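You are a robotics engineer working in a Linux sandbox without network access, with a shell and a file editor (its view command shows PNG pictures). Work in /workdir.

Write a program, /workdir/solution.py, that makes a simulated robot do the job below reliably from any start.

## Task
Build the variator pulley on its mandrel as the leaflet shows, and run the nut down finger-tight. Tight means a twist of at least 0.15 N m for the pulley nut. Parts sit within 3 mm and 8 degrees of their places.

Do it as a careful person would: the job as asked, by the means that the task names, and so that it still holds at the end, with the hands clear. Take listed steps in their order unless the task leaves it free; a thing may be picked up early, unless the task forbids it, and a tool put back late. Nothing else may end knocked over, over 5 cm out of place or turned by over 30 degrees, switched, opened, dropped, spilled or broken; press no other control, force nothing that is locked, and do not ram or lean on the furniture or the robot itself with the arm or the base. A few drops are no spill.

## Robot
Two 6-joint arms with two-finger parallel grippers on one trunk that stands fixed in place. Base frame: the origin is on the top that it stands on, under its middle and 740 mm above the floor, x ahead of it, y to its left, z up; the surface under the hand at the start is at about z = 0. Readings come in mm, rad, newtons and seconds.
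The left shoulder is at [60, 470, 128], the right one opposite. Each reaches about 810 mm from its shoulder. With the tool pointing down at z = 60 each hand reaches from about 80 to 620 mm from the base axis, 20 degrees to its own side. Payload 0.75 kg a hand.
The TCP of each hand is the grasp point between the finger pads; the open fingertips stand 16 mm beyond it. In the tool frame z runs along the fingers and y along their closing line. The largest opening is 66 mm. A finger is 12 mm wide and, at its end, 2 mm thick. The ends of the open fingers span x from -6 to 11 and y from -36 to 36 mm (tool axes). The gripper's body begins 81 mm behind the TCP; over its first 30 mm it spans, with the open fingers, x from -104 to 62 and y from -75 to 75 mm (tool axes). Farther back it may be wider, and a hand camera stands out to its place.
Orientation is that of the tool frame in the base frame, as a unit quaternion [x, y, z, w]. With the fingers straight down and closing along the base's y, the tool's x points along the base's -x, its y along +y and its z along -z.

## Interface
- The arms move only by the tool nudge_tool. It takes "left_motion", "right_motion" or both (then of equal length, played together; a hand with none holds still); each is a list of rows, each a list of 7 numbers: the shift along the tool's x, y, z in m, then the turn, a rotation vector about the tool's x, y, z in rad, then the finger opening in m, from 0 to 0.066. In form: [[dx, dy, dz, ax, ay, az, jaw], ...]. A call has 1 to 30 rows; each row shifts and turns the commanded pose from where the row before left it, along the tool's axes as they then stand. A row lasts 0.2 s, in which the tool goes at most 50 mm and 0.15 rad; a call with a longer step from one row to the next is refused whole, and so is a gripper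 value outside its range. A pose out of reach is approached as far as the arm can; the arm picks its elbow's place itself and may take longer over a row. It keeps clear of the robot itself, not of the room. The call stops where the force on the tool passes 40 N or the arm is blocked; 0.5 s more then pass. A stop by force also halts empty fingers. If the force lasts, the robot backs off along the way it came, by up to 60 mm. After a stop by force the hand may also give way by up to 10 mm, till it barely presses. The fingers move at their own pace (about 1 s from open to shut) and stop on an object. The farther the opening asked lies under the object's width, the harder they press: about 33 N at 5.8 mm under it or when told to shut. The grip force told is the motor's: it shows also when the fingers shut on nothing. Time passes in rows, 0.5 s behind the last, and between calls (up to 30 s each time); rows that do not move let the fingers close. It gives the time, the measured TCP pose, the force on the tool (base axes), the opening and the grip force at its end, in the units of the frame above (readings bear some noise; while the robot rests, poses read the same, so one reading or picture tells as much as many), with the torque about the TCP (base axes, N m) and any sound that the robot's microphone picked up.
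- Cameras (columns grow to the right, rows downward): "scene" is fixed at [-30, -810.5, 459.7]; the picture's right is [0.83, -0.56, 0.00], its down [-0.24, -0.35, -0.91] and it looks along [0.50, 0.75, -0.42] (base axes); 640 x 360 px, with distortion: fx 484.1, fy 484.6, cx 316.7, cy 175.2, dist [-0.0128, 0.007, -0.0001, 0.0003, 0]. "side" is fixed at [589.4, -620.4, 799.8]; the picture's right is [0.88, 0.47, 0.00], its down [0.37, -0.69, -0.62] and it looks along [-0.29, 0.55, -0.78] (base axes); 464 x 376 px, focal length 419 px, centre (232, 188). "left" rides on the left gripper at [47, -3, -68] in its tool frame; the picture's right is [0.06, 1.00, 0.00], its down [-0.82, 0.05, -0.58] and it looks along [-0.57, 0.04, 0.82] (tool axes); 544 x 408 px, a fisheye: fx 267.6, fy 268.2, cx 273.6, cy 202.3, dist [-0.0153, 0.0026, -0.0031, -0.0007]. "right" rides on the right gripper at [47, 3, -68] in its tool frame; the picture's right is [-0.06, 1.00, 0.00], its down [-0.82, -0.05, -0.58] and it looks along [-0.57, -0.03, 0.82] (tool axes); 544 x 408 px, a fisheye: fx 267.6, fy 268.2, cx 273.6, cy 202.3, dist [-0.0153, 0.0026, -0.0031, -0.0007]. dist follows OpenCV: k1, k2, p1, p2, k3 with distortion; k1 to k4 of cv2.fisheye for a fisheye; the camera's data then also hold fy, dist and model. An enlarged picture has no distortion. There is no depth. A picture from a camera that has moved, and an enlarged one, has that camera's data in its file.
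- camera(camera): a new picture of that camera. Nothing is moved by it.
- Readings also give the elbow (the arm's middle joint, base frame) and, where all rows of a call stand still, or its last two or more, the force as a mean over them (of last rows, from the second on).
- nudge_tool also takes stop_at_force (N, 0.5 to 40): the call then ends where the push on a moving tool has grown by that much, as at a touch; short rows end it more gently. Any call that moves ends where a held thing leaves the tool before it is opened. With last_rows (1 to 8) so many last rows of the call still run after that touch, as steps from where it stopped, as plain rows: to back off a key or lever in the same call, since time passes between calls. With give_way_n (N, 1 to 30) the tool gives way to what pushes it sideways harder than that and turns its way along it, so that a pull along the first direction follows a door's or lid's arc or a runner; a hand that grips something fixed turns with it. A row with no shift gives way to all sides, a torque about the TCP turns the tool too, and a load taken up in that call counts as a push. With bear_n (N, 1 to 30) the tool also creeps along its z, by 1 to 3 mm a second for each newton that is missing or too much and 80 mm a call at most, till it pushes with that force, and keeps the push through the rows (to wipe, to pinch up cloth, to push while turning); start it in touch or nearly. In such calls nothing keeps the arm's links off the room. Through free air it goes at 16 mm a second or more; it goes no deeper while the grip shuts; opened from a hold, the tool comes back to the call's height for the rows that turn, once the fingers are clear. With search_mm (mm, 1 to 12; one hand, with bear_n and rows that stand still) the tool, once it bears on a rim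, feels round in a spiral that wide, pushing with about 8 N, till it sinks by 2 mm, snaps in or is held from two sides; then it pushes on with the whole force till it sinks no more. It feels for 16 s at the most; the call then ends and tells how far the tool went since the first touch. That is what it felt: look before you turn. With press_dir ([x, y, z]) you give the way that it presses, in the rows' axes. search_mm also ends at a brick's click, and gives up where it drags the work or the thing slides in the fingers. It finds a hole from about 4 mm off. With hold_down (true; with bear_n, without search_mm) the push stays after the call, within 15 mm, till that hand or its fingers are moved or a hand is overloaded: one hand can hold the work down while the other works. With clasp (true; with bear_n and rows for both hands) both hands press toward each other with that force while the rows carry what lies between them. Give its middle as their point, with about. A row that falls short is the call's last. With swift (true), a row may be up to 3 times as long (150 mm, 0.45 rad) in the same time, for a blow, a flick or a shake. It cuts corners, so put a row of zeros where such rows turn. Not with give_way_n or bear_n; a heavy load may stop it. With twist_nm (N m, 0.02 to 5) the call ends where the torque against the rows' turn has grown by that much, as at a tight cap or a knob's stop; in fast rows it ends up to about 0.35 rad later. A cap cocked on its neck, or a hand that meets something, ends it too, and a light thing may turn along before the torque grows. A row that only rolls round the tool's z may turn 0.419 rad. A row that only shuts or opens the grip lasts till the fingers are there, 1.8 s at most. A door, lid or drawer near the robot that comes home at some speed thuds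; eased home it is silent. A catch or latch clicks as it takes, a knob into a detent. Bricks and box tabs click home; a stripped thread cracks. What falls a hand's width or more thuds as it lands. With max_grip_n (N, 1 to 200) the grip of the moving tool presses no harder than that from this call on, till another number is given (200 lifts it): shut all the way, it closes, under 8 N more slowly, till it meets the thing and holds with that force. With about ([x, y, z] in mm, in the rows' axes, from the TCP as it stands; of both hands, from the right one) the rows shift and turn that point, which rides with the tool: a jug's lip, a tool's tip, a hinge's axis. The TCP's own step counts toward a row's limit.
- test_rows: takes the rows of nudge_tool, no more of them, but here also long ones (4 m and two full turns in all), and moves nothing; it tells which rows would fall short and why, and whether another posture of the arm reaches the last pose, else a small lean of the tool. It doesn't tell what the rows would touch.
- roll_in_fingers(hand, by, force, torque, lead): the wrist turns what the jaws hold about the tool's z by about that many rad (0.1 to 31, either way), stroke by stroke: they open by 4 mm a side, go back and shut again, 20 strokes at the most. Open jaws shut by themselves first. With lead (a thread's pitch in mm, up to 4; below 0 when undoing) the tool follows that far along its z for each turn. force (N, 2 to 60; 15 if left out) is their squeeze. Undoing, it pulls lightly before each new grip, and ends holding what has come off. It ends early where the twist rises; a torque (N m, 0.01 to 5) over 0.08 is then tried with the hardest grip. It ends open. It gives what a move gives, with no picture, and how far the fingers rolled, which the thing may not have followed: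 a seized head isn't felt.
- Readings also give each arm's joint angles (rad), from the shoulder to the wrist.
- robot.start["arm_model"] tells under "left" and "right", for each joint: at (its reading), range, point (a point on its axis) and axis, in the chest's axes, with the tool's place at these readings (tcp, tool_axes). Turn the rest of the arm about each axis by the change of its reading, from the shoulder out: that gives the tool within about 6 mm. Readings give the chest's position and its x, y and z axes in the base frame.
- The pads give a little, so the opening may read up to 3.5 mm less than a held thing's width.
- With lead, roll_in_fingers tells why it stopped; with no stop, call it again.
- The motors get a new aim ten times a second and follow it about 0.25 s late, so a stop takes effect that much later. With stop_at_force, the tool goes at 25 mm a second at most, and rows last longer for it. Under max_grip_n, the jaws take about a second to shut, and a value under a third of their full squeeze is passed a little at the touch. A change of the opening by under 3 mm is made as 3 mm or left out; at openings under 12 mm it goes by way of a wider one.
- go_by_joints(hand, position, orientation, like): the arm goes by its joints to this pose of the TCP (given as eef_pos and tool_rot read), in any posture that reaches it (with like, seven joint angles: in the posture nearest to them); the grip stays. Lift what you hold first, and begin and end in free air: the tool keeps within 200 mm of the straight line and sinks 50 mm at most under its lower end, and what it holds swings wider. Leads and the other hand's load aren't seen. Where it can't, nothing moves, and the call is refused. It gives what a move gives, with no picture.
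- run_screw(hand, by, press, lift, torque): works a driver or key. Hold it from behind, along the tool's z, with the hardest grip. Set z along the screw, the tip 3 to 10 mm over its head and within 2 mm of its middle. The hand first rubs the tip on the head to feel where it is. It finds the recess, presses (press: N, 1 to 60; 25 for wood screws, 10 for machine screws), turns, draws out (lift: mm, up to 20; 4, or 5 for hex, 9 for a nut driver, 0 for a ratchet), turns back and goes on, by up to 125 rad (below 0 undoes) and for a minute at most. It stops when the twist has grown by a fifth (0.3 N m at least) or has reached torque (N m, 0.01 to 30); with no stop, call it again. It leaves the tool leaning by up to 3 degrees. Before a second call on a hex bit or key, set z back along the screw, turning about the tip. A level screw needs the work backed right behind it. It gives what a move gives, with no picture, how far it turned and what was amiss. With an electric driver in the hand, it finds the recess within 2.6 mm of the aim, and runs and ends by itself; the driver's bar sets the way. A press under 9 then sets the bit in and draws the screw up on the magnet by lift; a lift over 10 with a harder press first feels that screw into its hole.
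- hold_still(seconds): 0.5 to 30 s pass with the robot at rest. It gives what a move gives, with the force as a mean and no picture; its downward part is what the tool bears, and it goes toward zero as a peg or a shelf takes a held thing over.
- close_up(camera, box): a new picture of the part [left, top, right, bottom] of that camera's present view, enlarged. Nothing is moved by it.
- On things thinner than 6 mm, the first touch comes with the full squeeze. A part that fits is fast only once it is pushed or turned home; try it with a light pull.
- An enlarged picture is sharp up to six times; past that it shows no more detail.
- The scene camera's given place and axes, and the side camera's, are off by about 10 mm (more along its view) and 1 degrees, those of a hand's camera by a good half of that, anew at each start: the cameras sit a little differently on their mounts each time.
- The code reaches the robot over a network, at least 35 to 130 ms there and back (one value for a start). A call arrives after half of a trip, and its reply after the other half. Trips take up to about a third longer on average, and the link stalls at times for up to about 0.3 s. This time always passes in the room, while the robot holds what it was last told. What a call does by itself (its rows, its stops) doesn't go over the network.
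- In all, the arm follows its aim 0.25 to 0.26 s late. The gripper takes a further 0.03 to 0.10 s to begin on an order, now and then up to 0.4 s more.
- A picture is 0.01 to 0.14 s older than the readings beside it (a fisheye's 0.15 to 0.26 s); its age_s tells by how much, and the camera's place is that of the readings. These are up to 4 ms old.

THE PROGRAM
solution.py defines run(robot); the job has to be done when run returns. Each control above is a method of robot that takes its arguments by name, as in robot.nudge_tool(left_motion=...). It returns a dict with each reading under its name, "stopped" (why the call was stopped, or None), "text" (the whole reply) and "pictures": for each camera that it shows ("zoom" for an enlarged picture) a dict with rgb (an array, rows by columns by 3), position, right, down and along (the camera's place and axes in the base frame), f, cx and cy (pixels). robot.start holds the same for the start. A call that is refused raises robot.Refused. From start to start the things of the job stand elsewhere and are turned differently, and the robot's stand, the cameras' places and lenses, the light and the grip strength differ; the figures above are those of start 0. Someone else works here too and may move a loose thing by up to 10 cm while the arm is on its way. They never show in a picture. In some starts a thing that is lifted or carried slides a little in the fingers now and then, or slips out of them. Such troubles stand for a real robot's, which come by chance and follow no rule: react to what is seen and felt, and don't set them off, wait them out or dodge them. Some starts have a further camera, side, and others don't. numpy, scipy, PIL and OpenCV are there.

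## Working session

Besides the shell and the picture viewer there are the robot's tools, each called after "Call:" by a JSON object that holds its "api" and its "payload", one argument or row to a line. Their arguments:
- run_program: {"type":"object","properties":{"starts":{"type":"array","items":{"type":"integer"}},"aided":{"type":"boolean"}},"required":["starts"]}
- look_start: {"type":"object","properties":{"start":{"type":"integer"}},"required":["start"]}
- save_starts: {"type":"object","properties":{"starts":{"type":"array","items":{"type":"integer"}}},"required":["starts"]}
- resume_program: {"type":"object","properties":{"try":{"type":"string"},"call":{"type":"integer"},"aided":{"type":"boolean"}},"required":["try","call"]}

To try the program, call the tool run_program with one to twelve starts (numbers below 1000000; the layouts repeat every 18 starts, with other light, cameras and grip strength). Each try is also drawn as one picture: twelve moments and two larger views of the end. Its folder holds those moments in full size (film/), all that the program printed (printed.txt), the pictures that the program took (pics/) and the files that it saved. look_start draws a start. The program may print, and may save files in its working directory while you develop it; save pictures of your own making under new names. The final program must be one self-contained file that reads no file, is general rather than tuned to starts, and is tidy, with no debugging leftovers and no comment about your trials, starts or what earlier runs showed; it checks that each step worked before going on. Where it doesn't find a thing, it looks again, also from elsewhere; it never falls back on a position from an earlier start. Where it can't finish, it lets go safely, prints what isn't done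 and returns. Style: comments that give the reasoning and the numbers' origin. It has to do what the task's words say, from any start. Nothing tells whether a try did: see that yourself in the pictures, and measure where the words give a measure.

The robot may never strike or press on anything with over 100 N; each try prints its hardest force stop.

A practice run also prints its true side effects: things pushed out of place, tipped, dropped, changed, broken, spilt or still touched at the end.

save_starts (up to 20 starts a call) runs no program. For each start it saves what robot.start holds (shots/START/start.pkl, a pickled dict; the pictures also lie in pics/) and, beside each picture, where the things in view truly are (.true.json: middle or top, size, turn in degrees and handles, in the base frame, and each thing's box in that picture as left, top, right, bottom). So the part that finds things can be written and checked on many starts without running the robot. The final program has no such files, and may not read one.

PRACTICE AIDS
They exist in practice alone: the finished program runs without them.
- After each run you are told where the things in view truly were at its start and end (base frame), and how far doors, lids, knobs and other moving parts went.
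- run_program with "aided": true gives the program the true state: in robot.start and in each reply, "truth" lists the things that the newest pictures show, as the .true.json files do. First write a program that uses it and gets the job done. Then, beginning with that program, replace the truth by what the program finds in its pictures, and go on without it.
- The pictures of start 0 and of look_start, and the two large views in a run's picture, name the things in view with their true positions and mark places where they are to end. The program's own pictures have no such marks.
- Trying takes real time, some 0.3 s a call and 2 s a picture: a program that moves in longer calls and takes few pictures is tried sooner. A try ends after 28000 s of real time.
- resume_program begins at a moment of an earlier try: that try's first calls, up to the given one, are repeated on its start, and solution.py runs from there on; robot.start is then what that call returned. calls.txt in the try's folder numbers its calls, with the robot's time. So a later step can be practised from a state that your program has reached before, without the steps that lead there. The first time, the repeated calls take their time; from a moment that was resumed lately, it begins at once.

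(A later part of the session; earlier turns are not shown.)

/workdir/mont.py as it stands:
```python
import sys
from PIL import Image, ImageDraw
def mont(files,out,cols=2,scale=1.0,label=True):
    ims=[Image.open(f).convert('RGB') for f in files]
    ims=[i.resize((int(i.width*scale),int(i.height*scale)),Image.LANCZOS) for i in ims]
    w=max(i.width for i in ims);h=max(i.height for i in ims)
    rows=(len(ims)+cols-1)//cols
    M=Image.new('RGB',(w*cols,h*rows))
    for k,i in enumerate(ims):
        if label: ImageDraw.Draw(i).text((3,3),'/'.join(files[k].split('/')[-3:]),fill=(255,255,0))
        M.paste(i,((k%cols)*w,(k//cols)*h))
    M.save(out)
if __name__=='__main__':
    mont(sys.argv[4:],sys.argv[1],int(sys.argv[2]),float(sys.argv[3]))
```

```bash
cd /workdir && cp -r src old/src_050 && for s in 25 43 61 79 97; do echo == $s; grep "scrape\|search\|wiggle\|SETBACK\|REACH\|DONE" -A1 runs/050_start$s/out.txt | grep -v "^--\|creep\|hover\|\[k\|deliver\|sink" | cut -c1-260; done; echo; grep -B14 -A3 "fingers missed" runs/050_start61/out.txt | cut -c1-160;  grep -B12 -A1 "in the way" runs/050_start61/out.txt | cut -c1-160
```

```text
== 25
  scrape (20, 18, 4) [-47.916 -82.157  51.687] az 158 lean 78 [ 1.329  0.488  2.208  1.643  1.292 -2.753]
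  scrape (20, 16, 4) [-47.364 -81.705  53.779] az 158 lean 78 [ 1.328  0.482  2.207  1.64   1.292 -2.745]
   wiggle [ 63.154 -24.611   1.07 ] [4.4, 3.8, -5.5]
search slide guide [ -1.343 -83.216   9.644]
examine [ 14. -80.   0.] 20 [('slide guide', 0.72, 81), ('slide guide', 0.72, 81), ('slide guide', 0.59, 56)]
DONE 0.27 0.34
== 43
  scrape (20, 20, 4) [-46.953 -81.713  51.687] az 158 lean 78 [ 1.331  0.486  2.211  1.635  1.292 -2.732]
  scrape (20, 18, 4) [-46.767 -82.667  51.381] az 158 lean 78 [ 1.33   0.486  2.215  1.634  1.292 -2.735]
   wiggle [ 61.791 -25.065  -1.105] [4.4, 4.4, -5.4]
search slide guide [  0.369 -80.918  11.068]
examine [  6. -82.   0.] 22 [('slide guide', 0.73, 84), ('slide guide', 0.73, 84), ('slide guide', 0.6, 66)]
DONE 0.34 0.46
== 61
SETBACK the fingers missed it
choose sliding face 0.0 left 49 skew [0. 0. 0.] [205.759 308.984  20.538] 287.3
SETBACK it is not as it was
search sliding face [205.759 308.984  20.538]
examine [188. 268.   0.] 114 [('sliding face', 0.8, 410), ('sliding face', 0.64, 248)]
  scrape (20, 20, 4) [-46.874 -82.19   51.687] az 158 lean 78 [ 1.33   0.488  2.21   1.635  1.293 -2.733]
  scrape (20, 20, 4) [-46.38  -82.291  51.154] az 158 lean 78 [ 1.329  0.49   2.209  1.634  1.294 -2.735]
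   wiggle [ 61.654 -25.168  -0.269] [2.8, 4.1, -6.0]
   wiggle [-0.301  0.394 -1.621] [5.7, 8.7, -1.3]
search slide guide [  0.448 -81.395  10.444]
examine [  6. -82.   0.] 20 [('slide guide', 0.75, 104), ('slide guide', 0.75, 103), ('slide guide', 0.64, 80)]
SETBACK something is in the way
   wiggle [0.305 0.292 0.911] [5.6, 17.5, 1.9]
DONE 0.34 0.07
== 79
  scrape (20, 18, 4) [-47.523 -82.295  51.687] az 158 lean 78 [ 1.329  0.489  2.209  1.643  1.291 -2.753]
  scrape (20, 16, 4) [-46.852 -81.256  52.706] az 156 lean 78 [ 1.331  0.477  2.231  1.68   1.276 -2.764]
   wiggle [ 61.721 -28.819  -0.653] [3.6, 3.4, -7.0]
search slide guide [ -1.69  -85.097   9.983]
examine [  6. -86.   0.] 20 [('slide guide', 0.77, 109), ('slide guide', 0.77, 109), ('slide guide', 0.6, 66)]
DONE 0.36 0.31
== 97
  scrape (23, 22, 4) [-48.435 -82.681  51.687] az 164 lean 78 [ 1.329  0.517  2.136  1.53   1.339 -2.688]
  scrape (20, 20, 4) [-47.674 -83.964  51.618] az 164 lean 76 [ 1.331  0.495  2.143  1.511  1.309 -2.668]
  REACH [ 1.132  0.485  2.13   1.344  1.406 -2.683] [('right hand out of reach, approached as far as the arm can', "row 1 (row 1: the arm would meet the robot's body; short by 4.0 mm and 0.017 rad)")]
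SETBACK the right hand was stopped: out of reach
   wiggle [-0.094  0.635  0.617] [7.7, 12.5, 0.0]
search slide guide [  1.98  -75.848  11.082]
examine [-54. -60.   0.] 22 [('slide guide', 0.77, 111), ('slide guide', 0.77, 111), ('slide guide', 0.61, 72)]
  scrape (20, 22, 4) [-47.054 -83.574  51.687] az 160 lean 78 [ 1.328  0.494  2.192  1.599  1.307 -2.721]
  scrape (20, 18, 4) [-46.361 -81.12   51.371] az 158 lean 78 [ 1.33   0.489  2.208  1.635  1.291 -2.733]
   wiggle [ 62.243 -25.281  -0.004] [4.4, 5.2, -7.3]
search slide guide [  0.217 -81.016  10.836]
examine [  6. -82.   0.] 20 [('slide guide', 0.75, 103), ('slide guide', 0.75, 103), ('slide guide', 0.64, 79)]
DONE 0.3 0.18

   colour 1.0
  SEATED steel bush 0.73 112 1.1 3.6 [ 1.952  0.9   -0.051  1.541 -3.305  0.   ]
choose sliding face 0.0 left 67 skew [0. 0. 0.] [206.062 307.894  21.365] 269.9
  hover 0.8 422 [-0.286  1.216 -0.827  0.38  -0.051 -0.117]
    [k008]
  colour 0.97
   creep 78.2 1.03
   creep 39.1 2.51
   creep 19.0 1.42
   creep 8.6 1.11
   creep 3.1 0.82
   sink 2.1 [-0.047 -0.519  2.035] [1.0, -0.9, 5.0]
   sink 0.0 [ 0.297 -0.169 -1.105] [0.4, -1.4, 5.2]
  grip 2.2 33.2 [-0.172 -0.092 -2.184]
SETBACK the fingers missed it
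choose sliding face 0.0 left 49 skew [0. 0. 0.] [205.759 308.984  20.538] 287.3
  hover 0.26 -140 [-1.118 -9.265 -4.579  2.244 -7.198  6.638]
    [k009]
   sink 2.2 [0.183 0.335 2.877] [-2.0, -6.2, 3.8]
   sink 0.0 [0.846 0.745 0.366] [-1.8, -5.8, 3.2]
  grip 15.1 32.7 [1.335 2.497 1.311]
   firm 0.35 -10  moved 0.46 13
  hold 0.46 13 [ -5.229   0.184   0.131   0.727 -14.562  -0.041] 15.1
    [k096]
deliver right False [180. -10.   0.] lean 50
   firm 0.41 1  moved 0.53 18
  hold 0.53 18 [-1.67   0.299 -0.49  -3.772 19.889 -2.767] 15.1
    [k097]
   creep 27.7 9.10
   creep 13.3 4.02
SETBACK something is in the way
deliver right False [ 450.  -230.     5.5] lean 20
```

```bash
cd /workdir && grep -B24 -A42 "in the way" runs/050_start61/out.txt | grep -v "creep" | cut -c1-160; python3 mont.py v/a.png 4 0.6 runs/050_start61/k09[5-9]* runs/050_start61/k10[0-2]*
```

```text
    [k093]
    [k094]
   colour 0.99
  SEATED slide guide 0.85 124 1.6 0.2 [-0.615  0.293  1.386 -0.147 -0.16  -0.438]
choose slide guide 15.9 right 13 skew [-15.   0.   0.] [  9.238 -80.828  10.65 ] 963.5
  hover 0.72 96 [-0.873 -0.216 -0.157  0.719  0.675  0.644]
    [k095]
  colour 0.73
   sink 2.2 [0.183 0.335 2.877] [-2.0, -6.2, 3.8]
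   sink 0.0 [0.846 0.745 0.366] [-1.8, -5.8, 3.2]
  grip 15.1 32.7 [1.335 2.497 1.311]
   firm 0.35 -10  moved 0.46 13
  hold 0.46 13 [ -5.229   0.184   0.131   0.727 -14.562  -0.041] 15.1
    [k096]
deliver right False [180. -10.   0.] lean 50
   firm 0.41 1  moved 0.53 18
  hold 0.53 18 [-1.67   0.299 -0.49  -3.772 19.889 -2.767] 15.1
    [k097]
SETBACK something is in the way
deliver right False [ 450.  -230.     5.5] lean 20
   firm 0.59 21  moved 0.70 61
  hold 0.7 61 [ -1.507  -0.097   3.431   1.894 -19.267   1.913] 15.1
    [k098]
   sink 1.5 [-0.585  0.41   2.6  ] [-0.5, -1.1, 3.0]
   sink -3.5 [ 0.452  0.265 -2.02 ] [2.5, -0.7, 4.0]
   sink -5.0 [ 0.348  0.296 -2.271] [-2.9, -0.9, 6.3]
choose slide guide 9.1 right 58 skew [0. 0. 0.] [ 450.  -240.     5.5] 1020.5
  hover 0.75 90 [ 0.478 -0.215 -1.626 -2.261  0.255 -0.755]
    [k099]
  colour 0.97
   sink 1.6 [ 0.602 -0.288  2.044] [2.1, 0.3, 3.4]
   sink 0.0 [ 0.626 -0.968  1.355] [1.6, -0.2, 3.7]
   sink -1.5 [ 0.188 -1.058 -0.69 ] [0.3, -0.5, 6.0]
  grip 15.1 33.1 [-0.173 -0.787 -0.67 ]
   firm 0.67 54  moved 0.69 58
  hold 0.67 54 [-0.944 -0.019  0.706  0.238 -1.802  0.067] 15.1
    [k100]
deliver right False [180. -10.   0.] lean 42
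   firm 0.78 77  moved 0.78 77
  hold 0.78 77 [ 0.125 -0.021 -0.069  0.099  0.531 -0.043] 15.1
    [k101]
   sink -0.8 [0.188 0.402 0.083] [0.3, 0.5, 4.7]
   sink -4.5 [ 0.376  1.546 -0.203] [0.1, -1.2, 7.5]
choose slide guide 0.5 left 54 skew [0. 0. 0.] [180. -10.  10.] 1061.2
  hover 0.84 128 [-1.59   1.9   -0.029 -0.14  -0.016 -0.664]
    [k102]
  colour 1.0
```

View /workdir/v/a.png

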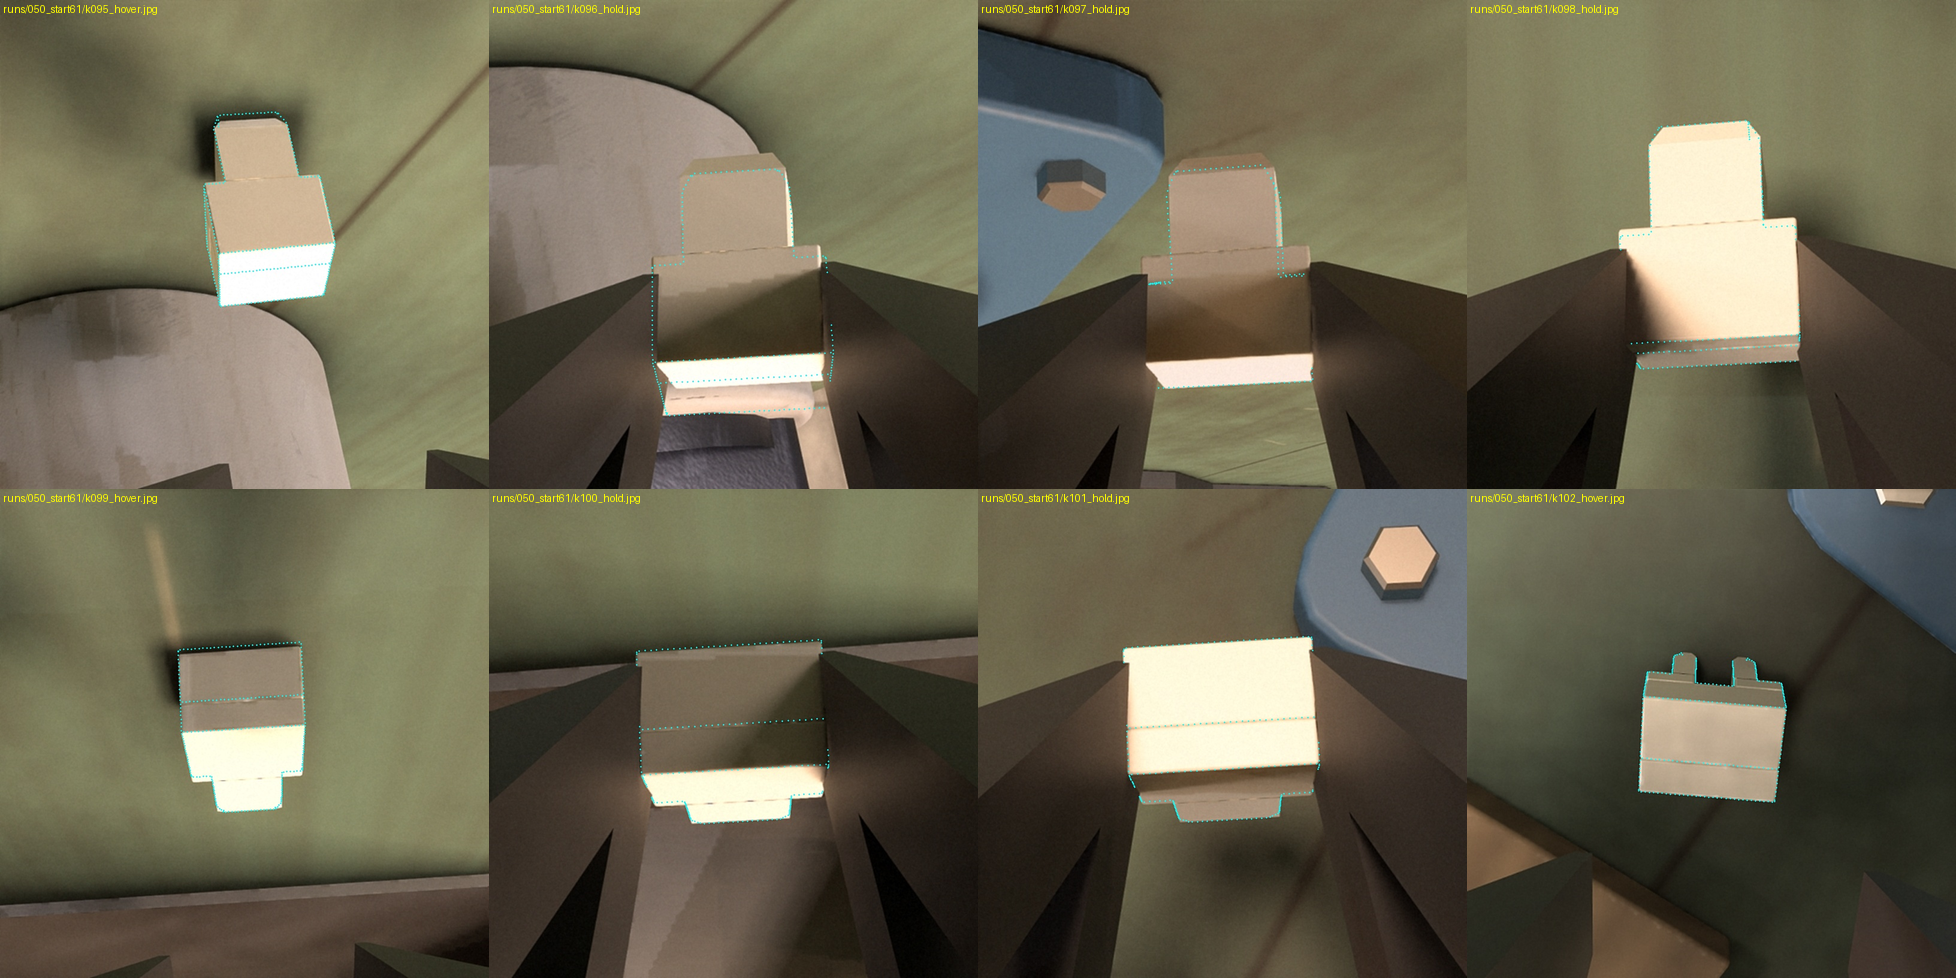

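```bash
cd /workdir && sed -n 75,220p src/a_geom.py; cat src/b_view.py
```

```text
def wrap(angle, period=2 * math.pi):
    return (angle + period / 2) % period - period / 2


def heading(v):
    return math.atan2(v[1], v[0])


def polar(radius, angle, z=0.0):
    return np.array([radius * math.cos(angle), radius * math.sin(angle), z])


def angle_between(a, b):
    return math.acos(np.clip(unit(a) @ unit(b), -1, 1))


def swing(a, b):
    """Rotation vector of the shortest turn from direction a to direction b."""
    return unit(np.cross(a, b)) * angle_between(a, b)


def difference(a, b):
    """Shift and turn, in the outer axes, that lead from pose b to pose a."""
    return np.r_[a[:3, 3] - b[:3, 3], rotvec(a[:3, :3] @ b[:3, :3].T)]


def displaced(p, step):
    return pose(p[:3, 3] + step[:3], rot(step[3:]) @ p[:3, :3])


# --------------------------------------------------------------------------
# Shapes: triangles that hide things, and edges that show in a picture.
# --------------------------------------------------------------------------

NOTHING = np.zeros((0, 3, 3))


class Shape:
    def __init__(self):
        self.triangles = NOTHING
        self.points = np.zeros((0, 3))
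        self.tangents = np.zeros((0, 3))
        self.cylinders = []

    def line(self, a, b, step=1.0):
        a, b = np.asarray(a, float), np.asarray(b, float)
        count = max(1, round(norm(b - a) / step))
        share = (np.arange(count)[:, None] + 0.5) / count
        return self._edge(a + share * (b - a), np.tile(unit(b - a), (count, 1)))

    def outline(self, corners, step=1.0):
        for a, b in zip(corners, np.roll(corners, -1, axis=0)):
            self.line(a, b, step)
        return self

    def circle(self, radius, z, step=1.0, start=0.0, end=2 * math.pi):
        count = max(3, round((end - start) * radius / step))
        a = start + (end - start) * (np.arange(count) + 0.5) / count
        return self._edge(np.c_[radius * np.cos(a), radius * np.sin(a), np.full(count, z)],
                          np.c_[-np.sin(a), np.cos(a), np.zeros(count)])

    def flanks(self, radius, low, high, step=1.0):
        """The two outline edges of a cylinder round z; they depend on the view."""
        self.cylinders.append((radius, np.arange(low + step / 2, high, step)))
        return self

    def lathe(self, profile, sides=24):
        """Surface of revolution round z through the (radius, z) points."""
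        a = np.arange(sides) * 2 * math.pi / sides
        rings = [np.c_[r * np.cos(a), r * np.sin(a), np.full(sides, z)] for r, z in profile]
        for lower, upper in zip(rings, rings[1:]):
            self._band(lower, upper)
        return self

    def block(self, lower, upper):
        """Solid between two convex polygons with matching corners."""
        lower, upper = np.asarray(lower, float), np.asarray(upper, float)
        self._band(lower, upper)
        for cap in (lower, upper):
            self._faces([cap[[0, i, i + 1]] for i in range(1, len(cap) - 1)])
        return self

    def box(self, low, high):
        (x0, y0, z0), (x1, y1, z1) = low, high
        return self.block(rectangle(x0, x1, y0, y1, z0), rectangle(x0, x1, y0, y1, z1))

    def add(self, other, placement, edges=True):
        self._faces(apply(placement, other.triangles))
        if not edges:
            return self
        if placement[2, 2] > 0.999 and norm(placement[:2, 3]) < 0.5:
            self.cylinders += [(radius, heights + placement[2, 3]) for radius, heights in other.cylinders]
        return self._edge(apply(placement, other.points), other.tangents @ placement[:3, :3].T)

    def samples(self, eye):
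        """Edge points and their directions for an eye given in the shape's own frame."""
        points, tangents = [self.points], [self.tangents]
        reach = math.hypot(eye[0], eye[1])
        for radius, heights in self.cylinders:
            if reach > 1.5 * radius:
                for side in (-1, 1):
                    foot = polar(radius, heading(eye) + side * math.acos(radius / reach))
                    points.append(foot + heights[:, None] * Z)
                    tangents.append(np.tile(Z, (len(heights), 1)))
        return np.vstack(points), np.vstack(tangents)

    def _edge(self, points, tangents):
        self.points = np.vstack([self.points, points])
        self.tangents = np.vstack([self.tangents, tangents])
        return self

    def _faces(self, triangles):
        self.triangles = np.concatenate([self.triangles, np.reshape(triangles, (-1, 3, 3))])

    def _band(self, lower, upper):
        lower_next, upper_next = np.roll(lower, -1, axis=0), np.roll(upper, -1, axis=0)
        self._faces(np.stack([lower, lower_next, upper_next], axis=1))
        self._faces(np.stack([lower, upper_next, upper], axis=1))


def rectangle(x0, x1, y0, y1, z):
    return np.array([[x0, y0, z], [x1, y0, z], [x1, y1, z], [x0, y1, z]], float)


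def hexagon(radius, z):
    return np.array([polar(radius, i * 60 * DEG, z) for i in range(6)])


def first_hit(eye, rays, triangles):
    """Distance along each unit ray to the nearest triangle (inf where there is none)."""
    if not len(triangles) or not len(rays):
        return np.full(len(rays), np.inf)
    a, b, c = np.moveaxis(triangles - eye, 1, 0)
    walls = [np.cross(a, b), np.cross(b, c), np.cross(c, a)]
    volume = np.einsum('ij,ij->i', a, walls[1])
    u, v, w = (np.float32(rays) @ np.float32(wall.T * np.sign(volume)) for wall in walls)
    ray, face = np.nonzero((u > 0) & (v > 0) & (w > 0))
    out = np.full(len(rays), np.inf)
    np.minimum.at(out, ray, np.abs(volume[face]) / (u[ray, face] + v[ray, face] + w[ray, face]))
    return out


# --------------------------------------------------------------------------
# Pictures, and fitting a shape's edges to them.
# --------------------------------------------------------------------------

EDGE_FLOOR = 0.16   # colour step (root of 8-bit values, over 2 px) that stands out of the grain


class Lens:
    """Projection of one picture, in the camera's own frame."""

    def __init__(self, picture):
        self.focal = np.array([picture['f'], picture.get('fy', picture['f'])], float)
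        self.centre = np.array([picture['cx'], picture['cy']], float) - 0.5
        self.model, self.dist = picture.get('model'), picture.get('dist')
        self.size = np.array(picture['rgb'].shape[1::-1])

    def _radius(self, angle):
        """Distance from the picture's centre, in focal lengths, of a ray so far off the axis."""
        if self.model == 'fisheye':
            return angle * np.polyval([*self.dist[::-1], 1], angle ** 2)
        r = np.tan(np.minimum(angle, 1.5))
        return r * np.polyval([self.dist[1], self.dist[0], 1], r ** 2) if self.model else r

    def pixels(self, points):
        side = np.linalg.norm(points[..., :2], axis=-1, keepdims=True) + 1e-9
        radius = self._radius(np.arctan2(side, points[..., 2:]))
        return points[..., :2] / side * radius * self.focal + self.centre

    def rays(self, pixels):
        flat = (pixels - self.centre) / self.focal
        angles = np.linspace(0, 1.4, 1400)
        angle = np.interp(np.linalg.norm(flat, axis=-1, keepdims=True), self._radius(angles), angles)
        return np.concatenate([unit(flat) * np.sin(angle), np.cos(angle)], axis=-1)

    def shows(self, pixels, margin=2):
        inside = np.all((pixels >= margin) & (pixels <= self.size - 1 - margin), axis=-1)
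        if self.model == 'fisheye':  # the image circle ends 1.07 focal lengths out
            inside &= np.linalg.norm((pixels - self.centre) / self.focal, axis=-1) < 1.03
        return inside


def stated_pose(picture):
    u, _, vt = np.linalg.svd(np.column_stack([picture[k] for k in ('right', 'down', 'along')]))
    return pose(picture['position'], u @ vt)


def lookup(image, pixels):
    """Bilinear values of an image at an (n, m, 2) array of pixel places."""
    return cv2.remap(image, np.float32(pixels), None, cv2.INTER_LINEAR, borderMode=cv2.BORDER_REPLICATE)


class View:
    """A picture with its lens, the camera's pose, and the tints in which that camera shows the table."""

    def __init__(self, picture, camera, table):
        self.lens, self.camera, self.table, self.rgb = Lens(picture), camera, table, picture['rgb']
        # The square root evens out contrast between lit and shaded places.
        self.tone = cv2.GaussianBlur(np.sqrt(np.float32(self.rgb) + 4), (0, 0), 0.8)
        self.blockers, self.maps = NOTHING, {}

    @property
    def eye(self):
        return self.camera[:3, 3]

    def pixels(self, points):
        return self.lens.pixels(apply(inv(self.camera), points))

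    def rays(self, pixels):
        return self.lens.rays(np.asarray(pixels, float)) @ self.camera[:3, :3].T

    def on_level(self, pixels, z):
        rays = self.rays(pixels)
        return self.eye + rays * (z - self.eye[2]) / np.minimum(rays[..., 2:], -1e-3)

    def scale(self, point):
        """Pixels per mm at a point, across the line of sight."""
        across = unit(np.cross(point - self.eye, self.camera[:3, 1]))
        return norm(self.pixels(point + across) - self.pixels(point))

    def sees(self, points, triangles, slack=0.7):
        """Which points lie in the picture with nothing in front of them."""
        seen = self.lens.shows(self.pixels(points))
        offsets = points[seen] - self.eye
        hit = first_hit(self.eye, unit(offsets), np.concatenate([triangles, self.blockers]))
        seen[seen] = hit > np.linalg.norm(offsets, axis=1) - slack
        return seen

    def tints(self, pixels):
        """How pale (short of green), how warm and how bright places are. Against the table, the light's cast drops out."""
        red, green, blue = np.moveaxis(np.log(lookup(self.tone, pixels) ** 2 + 2), -1, 0)
        return np.stack([(red + blue) / 2 - green, red - blue, green], axis=-1) - self.table

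    def coloured(self, kind, placement, hiding=NOTHING):
        """The share of a part's visible surface that has the colour it should."""
        corners = self.pixels(apply(placement, kind.corners))
        grid = np.stack(np.meshgrid(*np.linspace(corners.min(axis=0), corners.max(axis=0), 24).T), axis=-1)
        rays = self.rays(grid.reshape(-1, 2))
        own = first_hit(self.eye, rays, apply(placement, kind.shape.triangles))
        seen = (own < first_hit(self.eye, rays, np.concatenate([hiding, self.blockers]))) & self.lens.shows(grid).ravel()
        # In the hand's shadow, brightness counts against the rest of the picture.
        shade = min(np.median(np.log(self.tone[::8, ::8, 1] ** 2 + 2)) - self.table[2], 0)
        tints = self.tints(grid).reshape(-1, 3)[seen] - Z * shade
        return np.sum(np.all((tints > kind.colour[0]) & (tints < kind.colour[1]), axis=1)) / max(len(tints), 30)

    def edge_samples(self, shape, placement, hiding=NOTHING, most=1500):
        """The shape's visible edge points and their directions."""
        points, tangents = shape.samples(apply(inv(placement), self.eye))
        chosen = slice(None, None, math.ceil(len(points) / most))
        points, tangents = apply(placement, points[chosen]), tangents[chosen] @ placement[:3, :3].T
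        seen = self.sees(points, np.concatenate([apply(placement, shape.triangles), hiding]))
        seen &= np.abs(np.sum(unit(points - self.eye) * tangents, axis=1)) < 0.985
        return points[seen], tangents[seen]

    def edge_normals(self, points, tangents):
        """Pixel places of edge points, and the unit normals of the edges there."""
        pixels = self.pixels(points)
        along = unit(self.pixels(points + 0.1 * tangents) - pixels)
        return pixels, np.stack([-along[..., 1], along[..., 0]], axis=-1)

    def find_edges(self, pixels, normals, reach, keep=3):
        """Offsets along each normal of the strongest colour steps, and their strengths."""
        step = max(0.5, reach / 24)
        count = math.ceil(reach / step) + 3
        offsets = np.arange(-count, count + 1) * step
        along = np.c_[normals[:, 1], -normals[:, 0]][:, None]
        line = pixels[:, None] + normals[:, None] * offsets[:, None]
        profile = sum(lookup(self.tone, line + along * shift) for shift in (-3, -1.5, 0, 1.5, 3)) / 5
        lag = max(1, round(1 / step))
        slope = np.linalg.norm(profile[:, 2 * lag:] - profile[:, :-2 * lag], axis=2)
        before, here, after = slope[:, :-2], slope[:, 1:-1], slope[:, 2:]
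        peaks = np.where((here > before) & (here >= after) & (here > EDGE_FLOOR), here, 0)
        place = offsets[lag + 1:-lag - 1] + step * 0.5 * (after - before) / np.maximum(2 * here - before - after, 1e-6)
        best = np.argsort(-peaks, axis=1)[:, :keep]
        return np.take_along_axis(place, best, 1), np.take_along_axis(peaks, best, 1)

    def edge_maps(self, shrink):
        """For each of eight directions, how clear an edge lies near each place of the shrunk picture."""
        if shrink not in self.maps:
            small = cv2.resize(self.tone, None, fx=1 / shrink, fy=1 / shrink, interpolation=cv2.INTER_AREA)
            gx, gy = (cv2.Sobel(small, -1, a, 1 - a) / 4 for a in (1, 0))
            maps = []
            for angle in np.arange(8) * math.pi / 8:
                c, s = math.cos(angle), math.sin(angle)
                clear = np.linalg.norm(c * gx + s * gy, axis=2) - 1.5 * np.linalg.norm(s * gx - c * gy, axis=2)
                clear = cv2.dilate(np.maximum(clear - EDGE_FLOOR, 0), np.ones((3, 3)))
                maps.append(clear / (clear + 4 * EDGE_FLOOR))
            self.maps[shrink] = np.array(maps)
        return self.maps[shrink]

    def slide(self, shape, placement, reach, hiding=NOTHING, shrink=2):
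        """Shift a shape across the view, by up to reach mm, to where its edges agree best."""
        points, tangents = self.edge_samples(shape, placement, hiding, most=240)
        if len(points) < 12:
            return 0.0, placement
        pixels, normals = self.edge_normals(points, tangents)
        middle = points.mean(axis=0)
        r = math.ceil(reach * self.scale(middle) / shrink)
        maps = np.pad(self.edge_maps(shrink), ((0, 0), (r, r + 1), (r, r + 1)))
        kinds = np.round(np.arctan2(normals[:, 1], normals[:, 0]) * 8 / math.pi).astype(int) % 8
        score = sum(maps[kind, v:v + 2 * r + 1, u:u + 2 * r + 1]
                    for kind, (u, v) in zip(kinds, np.int32((pixels + 0.5) / shrink)))
        score = cv2.GaussianBlur(score / len(points), (0, 0), 0.8)
        shift = shrink * (np.array(np.unravel_index(score.argmax(), score.shape))[::-1] - r)
        moved = self.eye + self.rays(self.pixels(middle) + shift) * norm(middle - self.eye)
        return float(score.max()), pose(moved - middle) @ placement


def edge_weights(misfit, strength, spread):
    """How much each candidate edge counts, given how far it lies from the model's edge."""
    like = np.minimum(strength / (4 * EDGE_FLOOR), 1) * np.exp(-0.5 * (misfit / spread) ** 2)
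    return like / (like.sum(axis=1, keepdims=True) + 0.15)


Fit = collections.namedtuple('Fit', 'pose match support')
# A shape in a picture, the triangles that hide it, and its pose on the body that is being fitted.
Sight = collections.namedtuple('Sight', 'view shape hiding offset', defaults=(NOTHING, np.eye(4)))


def fit_edges(sights, start, spread, frame=None, expected=None, reaches=(8, 5, 3, 2)):
    """Move a pose till the shape's edges lie on the pictures' edges.

    spread: how far the pose may be from the expected one, in mm along and degrees round
    the axes of frame (by default the base's axes through the shape's origin).
    match is the share of the visible edges that were found. support weighs the edges found
    against those missed, so that of two poses that both match, the one that explains more wins.
    """
    expected = start if expected is None else expected
    frame = pose(start[:3, 3]) if frame is None else frame
    prior = np.diag(1 / (np.array(spread) * [1, 1, 1, DEG, DEG, DEG]) ** 2)
    current = start
    for reach in reaches:
        found = []
        for view, shape, hiding, offset in sights:
            points, tangents = view.edge_samples(shape, current @ offset, hiding)
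            if len(points) >= 12:
                pixels, normals = view.edge_normals(points, tangents)
                across = unit(np.cross(tangents, points - view.eye))
                gain = np.sum((view.pixels(points + 0.1 * across) - pixels) * normals, axis=1) / 0.1
                slope = across * gain[:, None] @ frame[:3, :3]
                # Neighbouring samples share their errors: the shape is good to about 0.06 mm, an edge
                # to half a pixel, and a picture is worth some forty independent samples.
                trust = min(1, 40 / len(points)) / (0.5 ** 2 + (0.06 * gain) ** 2)
                found.append((np.c_[slope, np.cross(apply(inv(frame), points), slope)], trust,
                              *view.find_edges(pixels, normals, reach)))
        if not found:
            return Fit(start, 0.0, 0.0)
        jacobian, trust, offsets, strengths = (np.concatenate(column) for column in zip(*found))
        so_far = difference(inv(frame) @ current @ inv(expected) @ frame, np.eye(4))
        step = np.zeros(6)
        for share in (2, 2, 3, 3, 4, 4):
            weights = edge_weights(offsets - (jacobian @ step)[:, None], strengths, max(reach / share, 0.8))
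            information = jacobian.T @ (jacobian * (trust * weights.sum(axis=1))[:, None])
            step = np.linalg.solve(information + prior,
                                   jacobian.T @ (trust * np.sum(weights * offsets, axis=1)) - prior @ so_far)
        current = frame @ pose(step[:3], rot(step[3:])) @ inv(frame) @ current
    found = weights.sum(axis=1)
    return Fit(current, float(found.mean()), float(np.sum(found - 0.4)))


def best_fits(view, kind, guesses, spread, reach, hiding=NOTHING, keep=3, frame=None):
    """Fits from the most promising of several guesses, each up to reach mm off; the best comes first."""
    # Shrunk to a radius of some 35 px, a shape may be 5 degrees or a twentieth of its size off.
    shrink = int(np.clip(round(kind.radius * view.scale(apply(guesses[0], kind.middle)) / 35), 2, 6))
    slid = [view.slide(kind.shape, guess, reach, hiding, shrink) + (guess,) for guess in guesses]
    fits = []
    for _, start, guess in sorted(slid, key=lambda s: -s[0])[:keep]:
        fits.append(fit_edges([Sight(view, kind.shape, hiding)], start, spread,
                              pose(apply(start, kind.middle)) if frame is None else frame, guess,
                              reaches=(4 * shrink, 3 * shrink, 2 * shrink, 4, 3, 2)))
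    return sorted(fits, key=lambda fit: -fit.support)
```

```bash
cd /workdir && sed -n 30,68p src/c_parts.py; cat src/h_calibrate.py src/i_chart.py src/m_nut.py
```

```text
def mandrel_shape():
    """The whole mandrel. Its blue base has edges only, because parts may stand on it."""
    shape = post_shape()
    for sx, sy in itertools.product((-1, 1), repeat=2):
        shape.add(bolt_shape(10), upright((sx * 53, sy * 63, 0), 90 * DEG))
    for side in (-1, 1):
        shape.line((side * 64.6, -62, 9.3), (side * 64.6, 62, 9.3), 3)
        shape.line((-52, side * 74.8, 9.3), (52, side * 74.8, 9.3), 3)
    return shape


def bush_shape():
    h = BUSH_HEIGHT
    shape = Shape().lathe([(7.05, 0), (9.2, 0), (10, 0.9), (10, h - 0.9), (9.2, h), (7.05, h), (7.05, 0)])
    for rim, end in ((0.9, 0), (h - 0.9, h)):
        shape.circle(10, rim, 0.7).circle(9.2, end, 0.7).circle(7.05, end, 0.5)
    return shape.flanks(10, 1, h - 1, 0.5)


def face_shape():
    """The sliding face, with a rib on x and the roller channels at 30, 90, ... degrees."""
    shape = Shape().lathe([(14, 0), (56, 10), (56, 12.6), (48, 12.6), (48, RIB_TOP), (44.6, RIB_TOP),
                           (44.6, 18.2), (17.6, 12)], 36)
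    shape.lathe([(17.6, 12), (17.6, 24.2), (14, 24.2), (14, 31.2), (11.2, 31.2), (10.16, 30.2), (10.16, 0), (14, 0)])
    shape.circle(56, 12.6, 3).circle(48, RIB_TOP, 2).circle(44.6, RIB_TOP, 2)
    shape.circle(14, 31.2).circle(11.2, 31.2).circle(17.6, 24.2, 2).circle(14, 24.2, 2)

    def wedge(channel, z):
        half = (43.3 - 2 * channel) * math.tan(30 * DEG)
        return np.array([(2 * channel, 0, z), (43.3, -half, z), (43.3, half, z)])

    wall = Shape().block(wedge(7.62, 12), wedge(7.62, 21.2)).block(wedge(8.62, 21.2), wedge(8.62, 22.2))
    point, left, right = wedge(8.62, 22.2)
    wall.line(point, left, 1.5).line(point, right, 1.5)
    rib = Shape().box((36.4, -2, 22.2), (44.6, 2, 36.1))
    rib.block(rectangle(36.4, 44.6, -2, 2, 36.1), rectangle(36.4, 44.6, -1.07, 1.07, RIB_TOP))
    rib.line((36.4, -1.07, RIB_TOP), (36.4, 1.07, RIB_TOP), 0.4)
    for side in (-1, 1):
        rib.line((36.4, side * 2, 36.1), (44.6, side * 2, 36.1), 0.7)


# --------------------------------------------------------------------------
# The joints read a few degrees off. Pictures of the mandrel from several
# postures tell by how much, and at the same time where the mandrel stands.
# --------------------------------------------------------------------------

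OFFSET_SPREAD = np.array([1.0, 0.6, 0.6, 2.5, 2.5, 2.5]) * DEG
MOUNT_SPREAD = np.array([0.7, 0.7, 0.7, 0.3 * DEG, 0.3 * DEG, 0.3 * DEG])     # left after find_fingers
SIGHTING_SPREAD = np.array([0.6, 0.6, 0.6, 0.2 * DEG, 0.2 * DEG, 0.2 * DEG])


class Calibration:
    def __init__(self, hands, mandrel):
        self.hands, self.mandrel = hands, mandrel
        self.mounts = [hand.mount for hand in hands]
        self.sightings = []      # (hand's number, its joint readings, the mandrel's middle in its camera)

    def solve(self):
        def misfits(x):
            joints, mounts = x[3:].reshape(2, -1, 6)
            middle = upright((x[0], x[1], self.mandrel.kind.middle[2]), x[2])
            seen = [difference(self.hands[i].chain.forward(angles + joints[i])
                               @ displaced(self.mounts[i], mounts[i]) @ there, middle) / SIGHTING_SPREAD
                    for i, angles, there in self.sightings]
            return np.r_[np.ravel(seen), np.ravel(joints / OFFSET_SPREAD), np.ravel(mounts / MOUNT_SPREAD)]

        start = np.r_[self.mandrel.pose[:2, 3], heading(self.mandrel.pose[:, 0]), np.zeros(24)]
        x = least_squares(misfits, start, loss='soft_l1', x_scale='jac').x
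        self.mandrel.pose = upright((x[0], x[1], 0), x[2])
        for hand, mount, joints, step in zip(self.hands, self.mounts, *x[3:].reshape(2, -1, 6)):
            hand.chain.offsets, hand.mount = joints, displaced(mount, step)
        return misfits(x)

    def sight(self, hand, first):
        mandrel = self.mandrel
        view = hand.look(mandrel.middle - Z * 20, 140 if first else 95)
        depth = unit(mandrel.middle - view.eye)
        guesses = [pose(depth * d) @ mandrel.pose @ turned(Z * yaw * DEG)
                   for d in ((-24, -16, -8, 0, 8, 16, 24) if first else (-8, 0, 8)) for yaw in (-6, -3, 0, 3, 6)]
        fit = best_fits(view, MANDREL, guesses, [40, 40, 40, 4, 4, 4], 65 if first else 25)[0]
        fit = fit_edges([Sight(view, MANDREL.shape)], fit.pose, [30, 30, 30, 4, 4, 4])
        say('sight', hand.side, round(fit.match, 2), difference(fit.pose, mandrel.pose) / [1, 1, 1, DEG, DEG, DEG])  # DBG
        if fit.match < 0.6:
            return False
        self.sightings.append((self.hands.index(hand), hand.angles,
                               inv(view.camera) @ fit.pose @ pose(mandrel.kind.middle)))
        self.solve()
        return True

    def run(self, hand, wanted=5):
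        """Look from postures that are easy and unlike each other."""
        tried, good = [], 0
        while good < wanted and len(tried) < 3 * wanted:
            tools, strain, _ = hand.viewpoints(self.mandrel.middle - Z * 20, 225 if good else 270, self.mandrel)
            for earlier in tried:
                alike = np.sum(tools[:, :3, :3] * earlier, axis=(1, 2))
                strain = strain + 3 * np.exp(2 * (alike - 3))
            tried.append(tools[strain.argmin(), :3, :3])
            with contextlib.suppress(Setback):
                hand.travel(tools[strain.argmin()])
                good += self.sight(hand, first=not good)
        return good >= 3


# --------------------------------------------------------------------------
# Wide pictures laid flat on the table, to see roughly where things are.
# --------------------------------------------------------------------------

CELL, CHART_Z = 2, 10.0    # mm; the plane is at half a small part's height
CELLS = np.stack(np.meshgrid(*(c + np.arange(0, e, CELL) for c, e in zip(CORNER, EXTENT)), CHART_Z, indexing='ij'),
                 axis=-1)[:, :, 0]
UNSEEN, TABLE, WOOD, BLUE, RED, BRASS, GREY, WHITE = range(8)
Blob = collections.namedtuple('Blob', 'place size colour doubt')


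def disc(radius):
    return cv2.getStructuringElement(cv2.MORPH_ELLIPSE, (2 * round(radius / CELL) + 1,) * 2)


def paint(polygons):
    """The cells under polygons given in the base frame."""
    mask = np.zeros(CELLS.shape[:2], np.uint8)
    for corners in np.int32(np.round((polygons[..., :2] - CORNER)[..., ::-1] * 16 / CELL)):
        cv2.fillConvexPoly(mask, corners, 1, shift=4)
    return mask


class Chart:
    def __init__(self, hand):
        if hand.read('grip_width') < FULL_OPENING - 3:
            hand.set_fingers(FULL_OPENING)
        self.hand, self.angles, self.view = hand, hand.angles, hand.look()
        self.lay_flat()

    def lay_flat(self):
        """Sort each cell by its colour. The greenest third of the picture is taken to be the table."""
        hand, view = self.hand, self.view
        tool = hand.chain.forward(self.angles + hand.chain.offsets)
        view.camera = tool @ hand.mount
        view.blockers = apply(tool, fingers_shape(FULL_OPENING).triangles)
        pixels = view.pixels(CELLS)
        fingers = np.zeros(view.rgb.shape[:2], np.uint8)
        for side in (-1, 1):    # each finger hides its outline and the picture's corner below it
            outline = view.pixels(apply(tool, np.vstack([finger_ring(FULL_OPENING, side, b) for b in range(0, 71, 10)])))
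            outline = np.vstack([outline, view.lens.size * (0.5 + side / 2, 1), view.lens.size * (0.5 + side / 4, 1)])
            cv2.fillConvexPoly(fingers, cv2.convexHull(np.int32(outline)), 1)
        self.steepness = -unit(CELLS - view.eye)[..., 2]
        seen = view.lens.shows(pixels) & (self.steepness > 0.5) & (lookup(cv2.dilate(fingers, np.ones((15, 15))), pixels) == 0)
        tints = view.tints(pixels)[seen]
        view.table = view.table + np.median(tints[tints[:, 0] <= np.percentile(tints[:, 0], 35)], axis=0)
        pale, warm, bright = np.moveaxis(view.tints(pixels), -1, 0)
        # Stains on the table are pale by up to 0.07, bare metal and paper by 0.15 to 0.2.
        self.colours = np.select([~seen, (pale > 0.3) & (warm > 0.5), (warm > 0.35) & (pale < 0.05), warm > 0.33,
                                  (warm < -0.35) & (bright + pale + warm / 2 < 0.3), pale < 0.1, bright > 0.2],
                                 [UNSEEN, RED, BRASS, WOOD, BLUE, TABLE, WHITE], GREY)

    def covered(self, triangles):
        """The cells that these triangles stand in front of."""
        eye = self.view.eye
        drop = np.maximum(eye[2] - triangles[..., 2:], 40)
        return paint(eye + (triangles - eye) * (eye[2] - CHART_Z) / drop)

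    def blobs(self, known):
        """Patches that are neither the table, a tray nor one of the known things."""
        free = cv2.dilate(self.covered(known), disc(6)) == 0
        near_edge = cv2.dilate(np.uint8((self.colours == UNSEEN) | ~free), disc(2)) > 0
        for colour, mask in ((RED, self.colours == RED), (BRASS, self.colours == BRASS), (GREY, self.colours >= GREY)):
            mask = cv2.morphologyEx(cv2.morphologyEx(np.uint8(mask & free), cv2.MORPH_CLOSE, disc(2)), cv2.MORPH_OPEN, disc(2))
            count, labels, stats, middles = cv2.connectedComponentsWithStats(mask)
            for i in range(1, count):
                area, size = stats[i, 4] * CELL ** 2, int(stats[i, 2:4].max()) * CELL
                # From a guide seen end on to the sliding face seen aslant; stains and cracks are long and thin.
                if area > max(110, 0.25 * size ** 2) and size < 170:
                    cell = tuple(np.int32(np.round(middles[i][::-1])))
                    doubt = (1 - self.steepness[cell]) + near_edge[labels == i].any() + 2 * (area < 170)
                    yield Blob(CELLS[cell], size, colour, doubt)


def mosaic(charts, hiding=NOTHING):
    """Each cell's colour from the chart that sees it most steeply, past what hides it."""
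    colours = np.array([np.where(cv2.dilate(chart.covered(hiding), disc(6)), UNSEEN, chart.colours) for chart in charts])
    best = np.argmax(np.where(colours == UNSEEN, 0, [chart.steepness for chart in charts]), axis=0)
    return np.take_along_axis(colours, best[None], 0)[0]


def find_pattern(mask, pattern, yaws):
    """How well, and at what pose, a pattern of wanted (1) and unwanted (-1) cells fits best."""
    mask = np.float32(mask[::2, ::2])
    offsets = np.stack(np.meshgrid(*[np.arange(-66, 67) * 2 * CELL] * 2, 0, indexing='ij'), axis=-1)[:, :, 0]
    best = 0.0, None
    for yaw in yaws:
        x, y, _ = np.moveaxis(offsets @ spin(Z, yaw), -1, 0)
        weights = np.float32(pattern(x, y))
        score = cv2.filter2D(mask, -1, weights / np.sum(weights > 0), borderType=cv2.BORDER_CONSTANT)
        if score.max() > best[0]:
            best = score.max(), upright(CELLS[::2, ::2].reshape(-1, 3)[score.argmax()] * (1, 1, 0), yaw)
    return best


def base_pattern(x, y):
    """The mandrel's blue base, with the fixed face over its middle."""
    outside, radius = np.maximum(abs(x) - 64, abs(y) - 74), np.hypot(x, y)
    return 1.0 * ((outside < 0) & (radius > 56)) - (radius < 40) - ((outside > 2) & (outside < 16))


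def tray_pattern(x, y):
    """The narrow tray's board, with bare table round it."""
    outside = np.maximum(abs(x) - 25, abs(y) - 107)
    return 1.0 * (outside < 0) - ((outside > 2) & (outside < 16))


def foot_pattern(x, y):
    """The leaflet's lower margin, with bare table before it and beside it."""
    return (1.0 * ((x > 0) & (x < 24) & (abs(y) < 208)) - ((x < 0) & (x > -20) & (abs(y) < 208))
            - ((x > 0) & (x < 40) & (abs(y) > 220) & (abs(y) < 255)))


def ground_heights(colours, mandrel):
    """Heights of what parts may stand on, and of the walls round the table."""
    trays = cv2.morphologyEx(np.uint8(np.isin(colours, (WOOD, RED, BRASS))), cv2.MORPH_CLOSE, disc(8))
    ground = TRAY_Z * cv2.morphologyEx(trays, cv2.MORPH_OPEN, disc(12))
    ground = np.maximum(ground, 9.6 * paint(apply(mandrel.pose, rectangle(-65, 65, -75, 75, 0))[None]))
    table = cv2.morphologyEx(np.uint8(colours == TABLE), cv2.MORPH_OPEN, disc(16))
    inside = cv2.fillConvexPoly(np.zeros_like(table), cv2.convexHull(cv2.findNonZero(table)), 1)
    # Next to the robot the table ends in the open.
    ground[(inside == 0) & (CELLS[..., 0] > 420) | (CELLS[..., 1] > 620)] = 600
    return np.float32(np.kron(ground, np.ones((CELL, CELL))))


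# --------------------------------------------------------------------------
# Running the nut down, in strokes of the hand's last joint.
# --------------------------------------------------------------------------

PITCH = 1.25            # of the M12 fine thread
STROKE = 240 * DEG      # four flats; it fits the joint's range wherever the flats stand
SEATED_TWIST = 0.12     # N m that end a fast stroke; the twist rises by as much again before the hand stands
TIGHT_TWIST = 0.27      # N m over the joint's friction: well above the 0.15 asked, as it is read to about 0.05
LEAST_TWIST = 0.18      # will do where a weak grip is pried open before that
LOOSE_GRIP = 30         # mm; the fingers pass the nut's corners by 4 mm a side


class NutRunner:
    def __init__(self, hands, stack):
        self.hands, self.stack = hands, stack
        self.hand = self.tool = None
        self.frictions = [0.05]     # the torque that is read at the end of free strokes
        self.stage, self.twist = self.run_down, 0.0

    @property
    def nut(self):
        return self.stack.room.built(NUT)[0]

    @property
    def gap(self):
        """Between the nut and the washer."""
        return self.nut.in_frame[2, 3] - TIGHT_Z

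    def measure(self, hand):
        """See how high the nut stands and where its flats are."""
        steps = [upright(Z * z, a * DEG) for z in (0, -2, 2) for a in (0, -20, 20)]
        fit = self.stack.inspect(self.stack.look(hand), self.nut, [0.4, 0.4, 3, 1, 1, 15], steps)
        say('  NUT', round(fit.match, 2), round(fit.support), round(self.gap, 2), fit.pose[:3, 3] - Z * TIGHT_Z, difference(fit.pose, self.nut.in_frame)[3:] / DEG)  # DBG
        if fit.match < 0.55:
            raise Setback('it cannot be made out')
        self.stack.put(self.nut, self.nut.seat, upright(Z * fit.pose[2, 3], heading(fit.pose[:, 0])))

    def on_flats(self, hand, roll):
        """The tool's pose on the pair of flats for which the last joint is nearest to that angle."""
        return min(self.nut.pose @ NUT.symmetries @ NUT.grips[0],
                   key=lambda tool: abs(hand.chain.reaching(tool)[ROLL] - roll))

    @contextlib.contextmanager
    def gripped(self, roll):
        """Hold the nut with the last joint near that angle, and keep track of how far it is turned."""
        hand = self.hand = min(self.hands, key=lambda hand: (hand.chain.strain(raised(self.on_flats(hand, 0), 10)),
                                                             norm(self.nut.middle - hand.chain.shoulder)))
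        hand.opening = LOOSE_GRIP
        hand.travel(raised(self.on_flats(hand, roll), 26))
        self.measure(hand)
        tool = self.on_flats(hand, roll)
        with hand.gripping(tool, NUT.widths[0]):
            self.tool, before = raised(tool, hand.height_over(tool)), hand.q[ROLL]
            yield hand
            angle = hand.q[ROLL] - before
            drop = min(PITCH * angle / (2 * math.pi), max(self.gap, 0))
            self.stack.put(self.nut, self.nut.seat, self.nut.in_frame @ upright(-Z * drop, -angle))

    def turn(self, angles, push=0, **options):
        """Take the hand along the thread, clockwise by these angles from where it took hold."""
        path = [raised(turned(-Z * a, self.nut.middle) @ self.tool, -push - PITCH * a / (2 * math.pi)) for a in angles]
        free = self.hand.follow([self.hand.chain.reaching(tool) for tool in path], learn=False, **options)
        say('  turn', round(angles[-1] / DEG), round(difference(self.tool, self.hand.tool)[5] / DEG), (self.hand.reply['stopped'] or '')[:70], (self.hand.tool - path[-1])[:3, 3], self.hand.read('grip_width'), self.hand.read('contact_force'), self.hand.read('wrist_torque'))  # DBG
        return free

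    def run_down(self):
        """One fast stroke; at half the speed when the nut is about to seat. A push of 3 mm, some 5 N, starts the thread."""
        with self.gripped(-STROKE / 2) as hand:
            stroke = STROKE if self.gap > 1.2 else STROKE / 2
            if self.turn(np.linspace(0, stroke, 31)[1:], 3 * (self.gap > THREAD_Z - TIGHT_Z - 1.5), twist_nm=SEATED_TWIST):
                self.frictions.append(hand.read('wrist_torque')[2])
            else:
                self.stage = self.tighten

    def tighten(self):
        """Turn on in small steps till the twist is there, or till the flats begin to pry the fingers open."""
        with self.gripped(-STROKE / 4) as hand:
            width, friction, twists = hand.read('grip_width'), np.clip(np.median(self.frictions), 0, 0.15), [0, 0]
            for angle in np.arange(4, 90, 4) * DEG:
                if not self.turn([angle], rest=3):
                    break
                twists.append(hand.read('wrist_torque')[2] - friction)
                if np.mean(twists[-2:]) > TIGHT_TWIST or hand.read('grip_width') > width + 0.5:
                    break
        self.twist = np.convolve(twists, [0.5, 0.5]).max()
        say('  TWIST', round(self.twist, 2), friction, round(self.gap, 2))  # DBG
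        if self.twist > LEAST_TWIST:
            self.stage = self.back_off if self.gap > 1.5 else None
        elif self.twist < SEATED_TWIST:
            self.stage = self.run_down

    def back_off(self):
        """The nut binds before it is down: undo a stroke, to start afresh."""
        with self.gripped(STROKE / 2):
            self.turn(np.linspace(0, -STROKE, 31)[1:], twist_nm=2 * TIGHT_TWIST)
        self.stage = self.run_down
```

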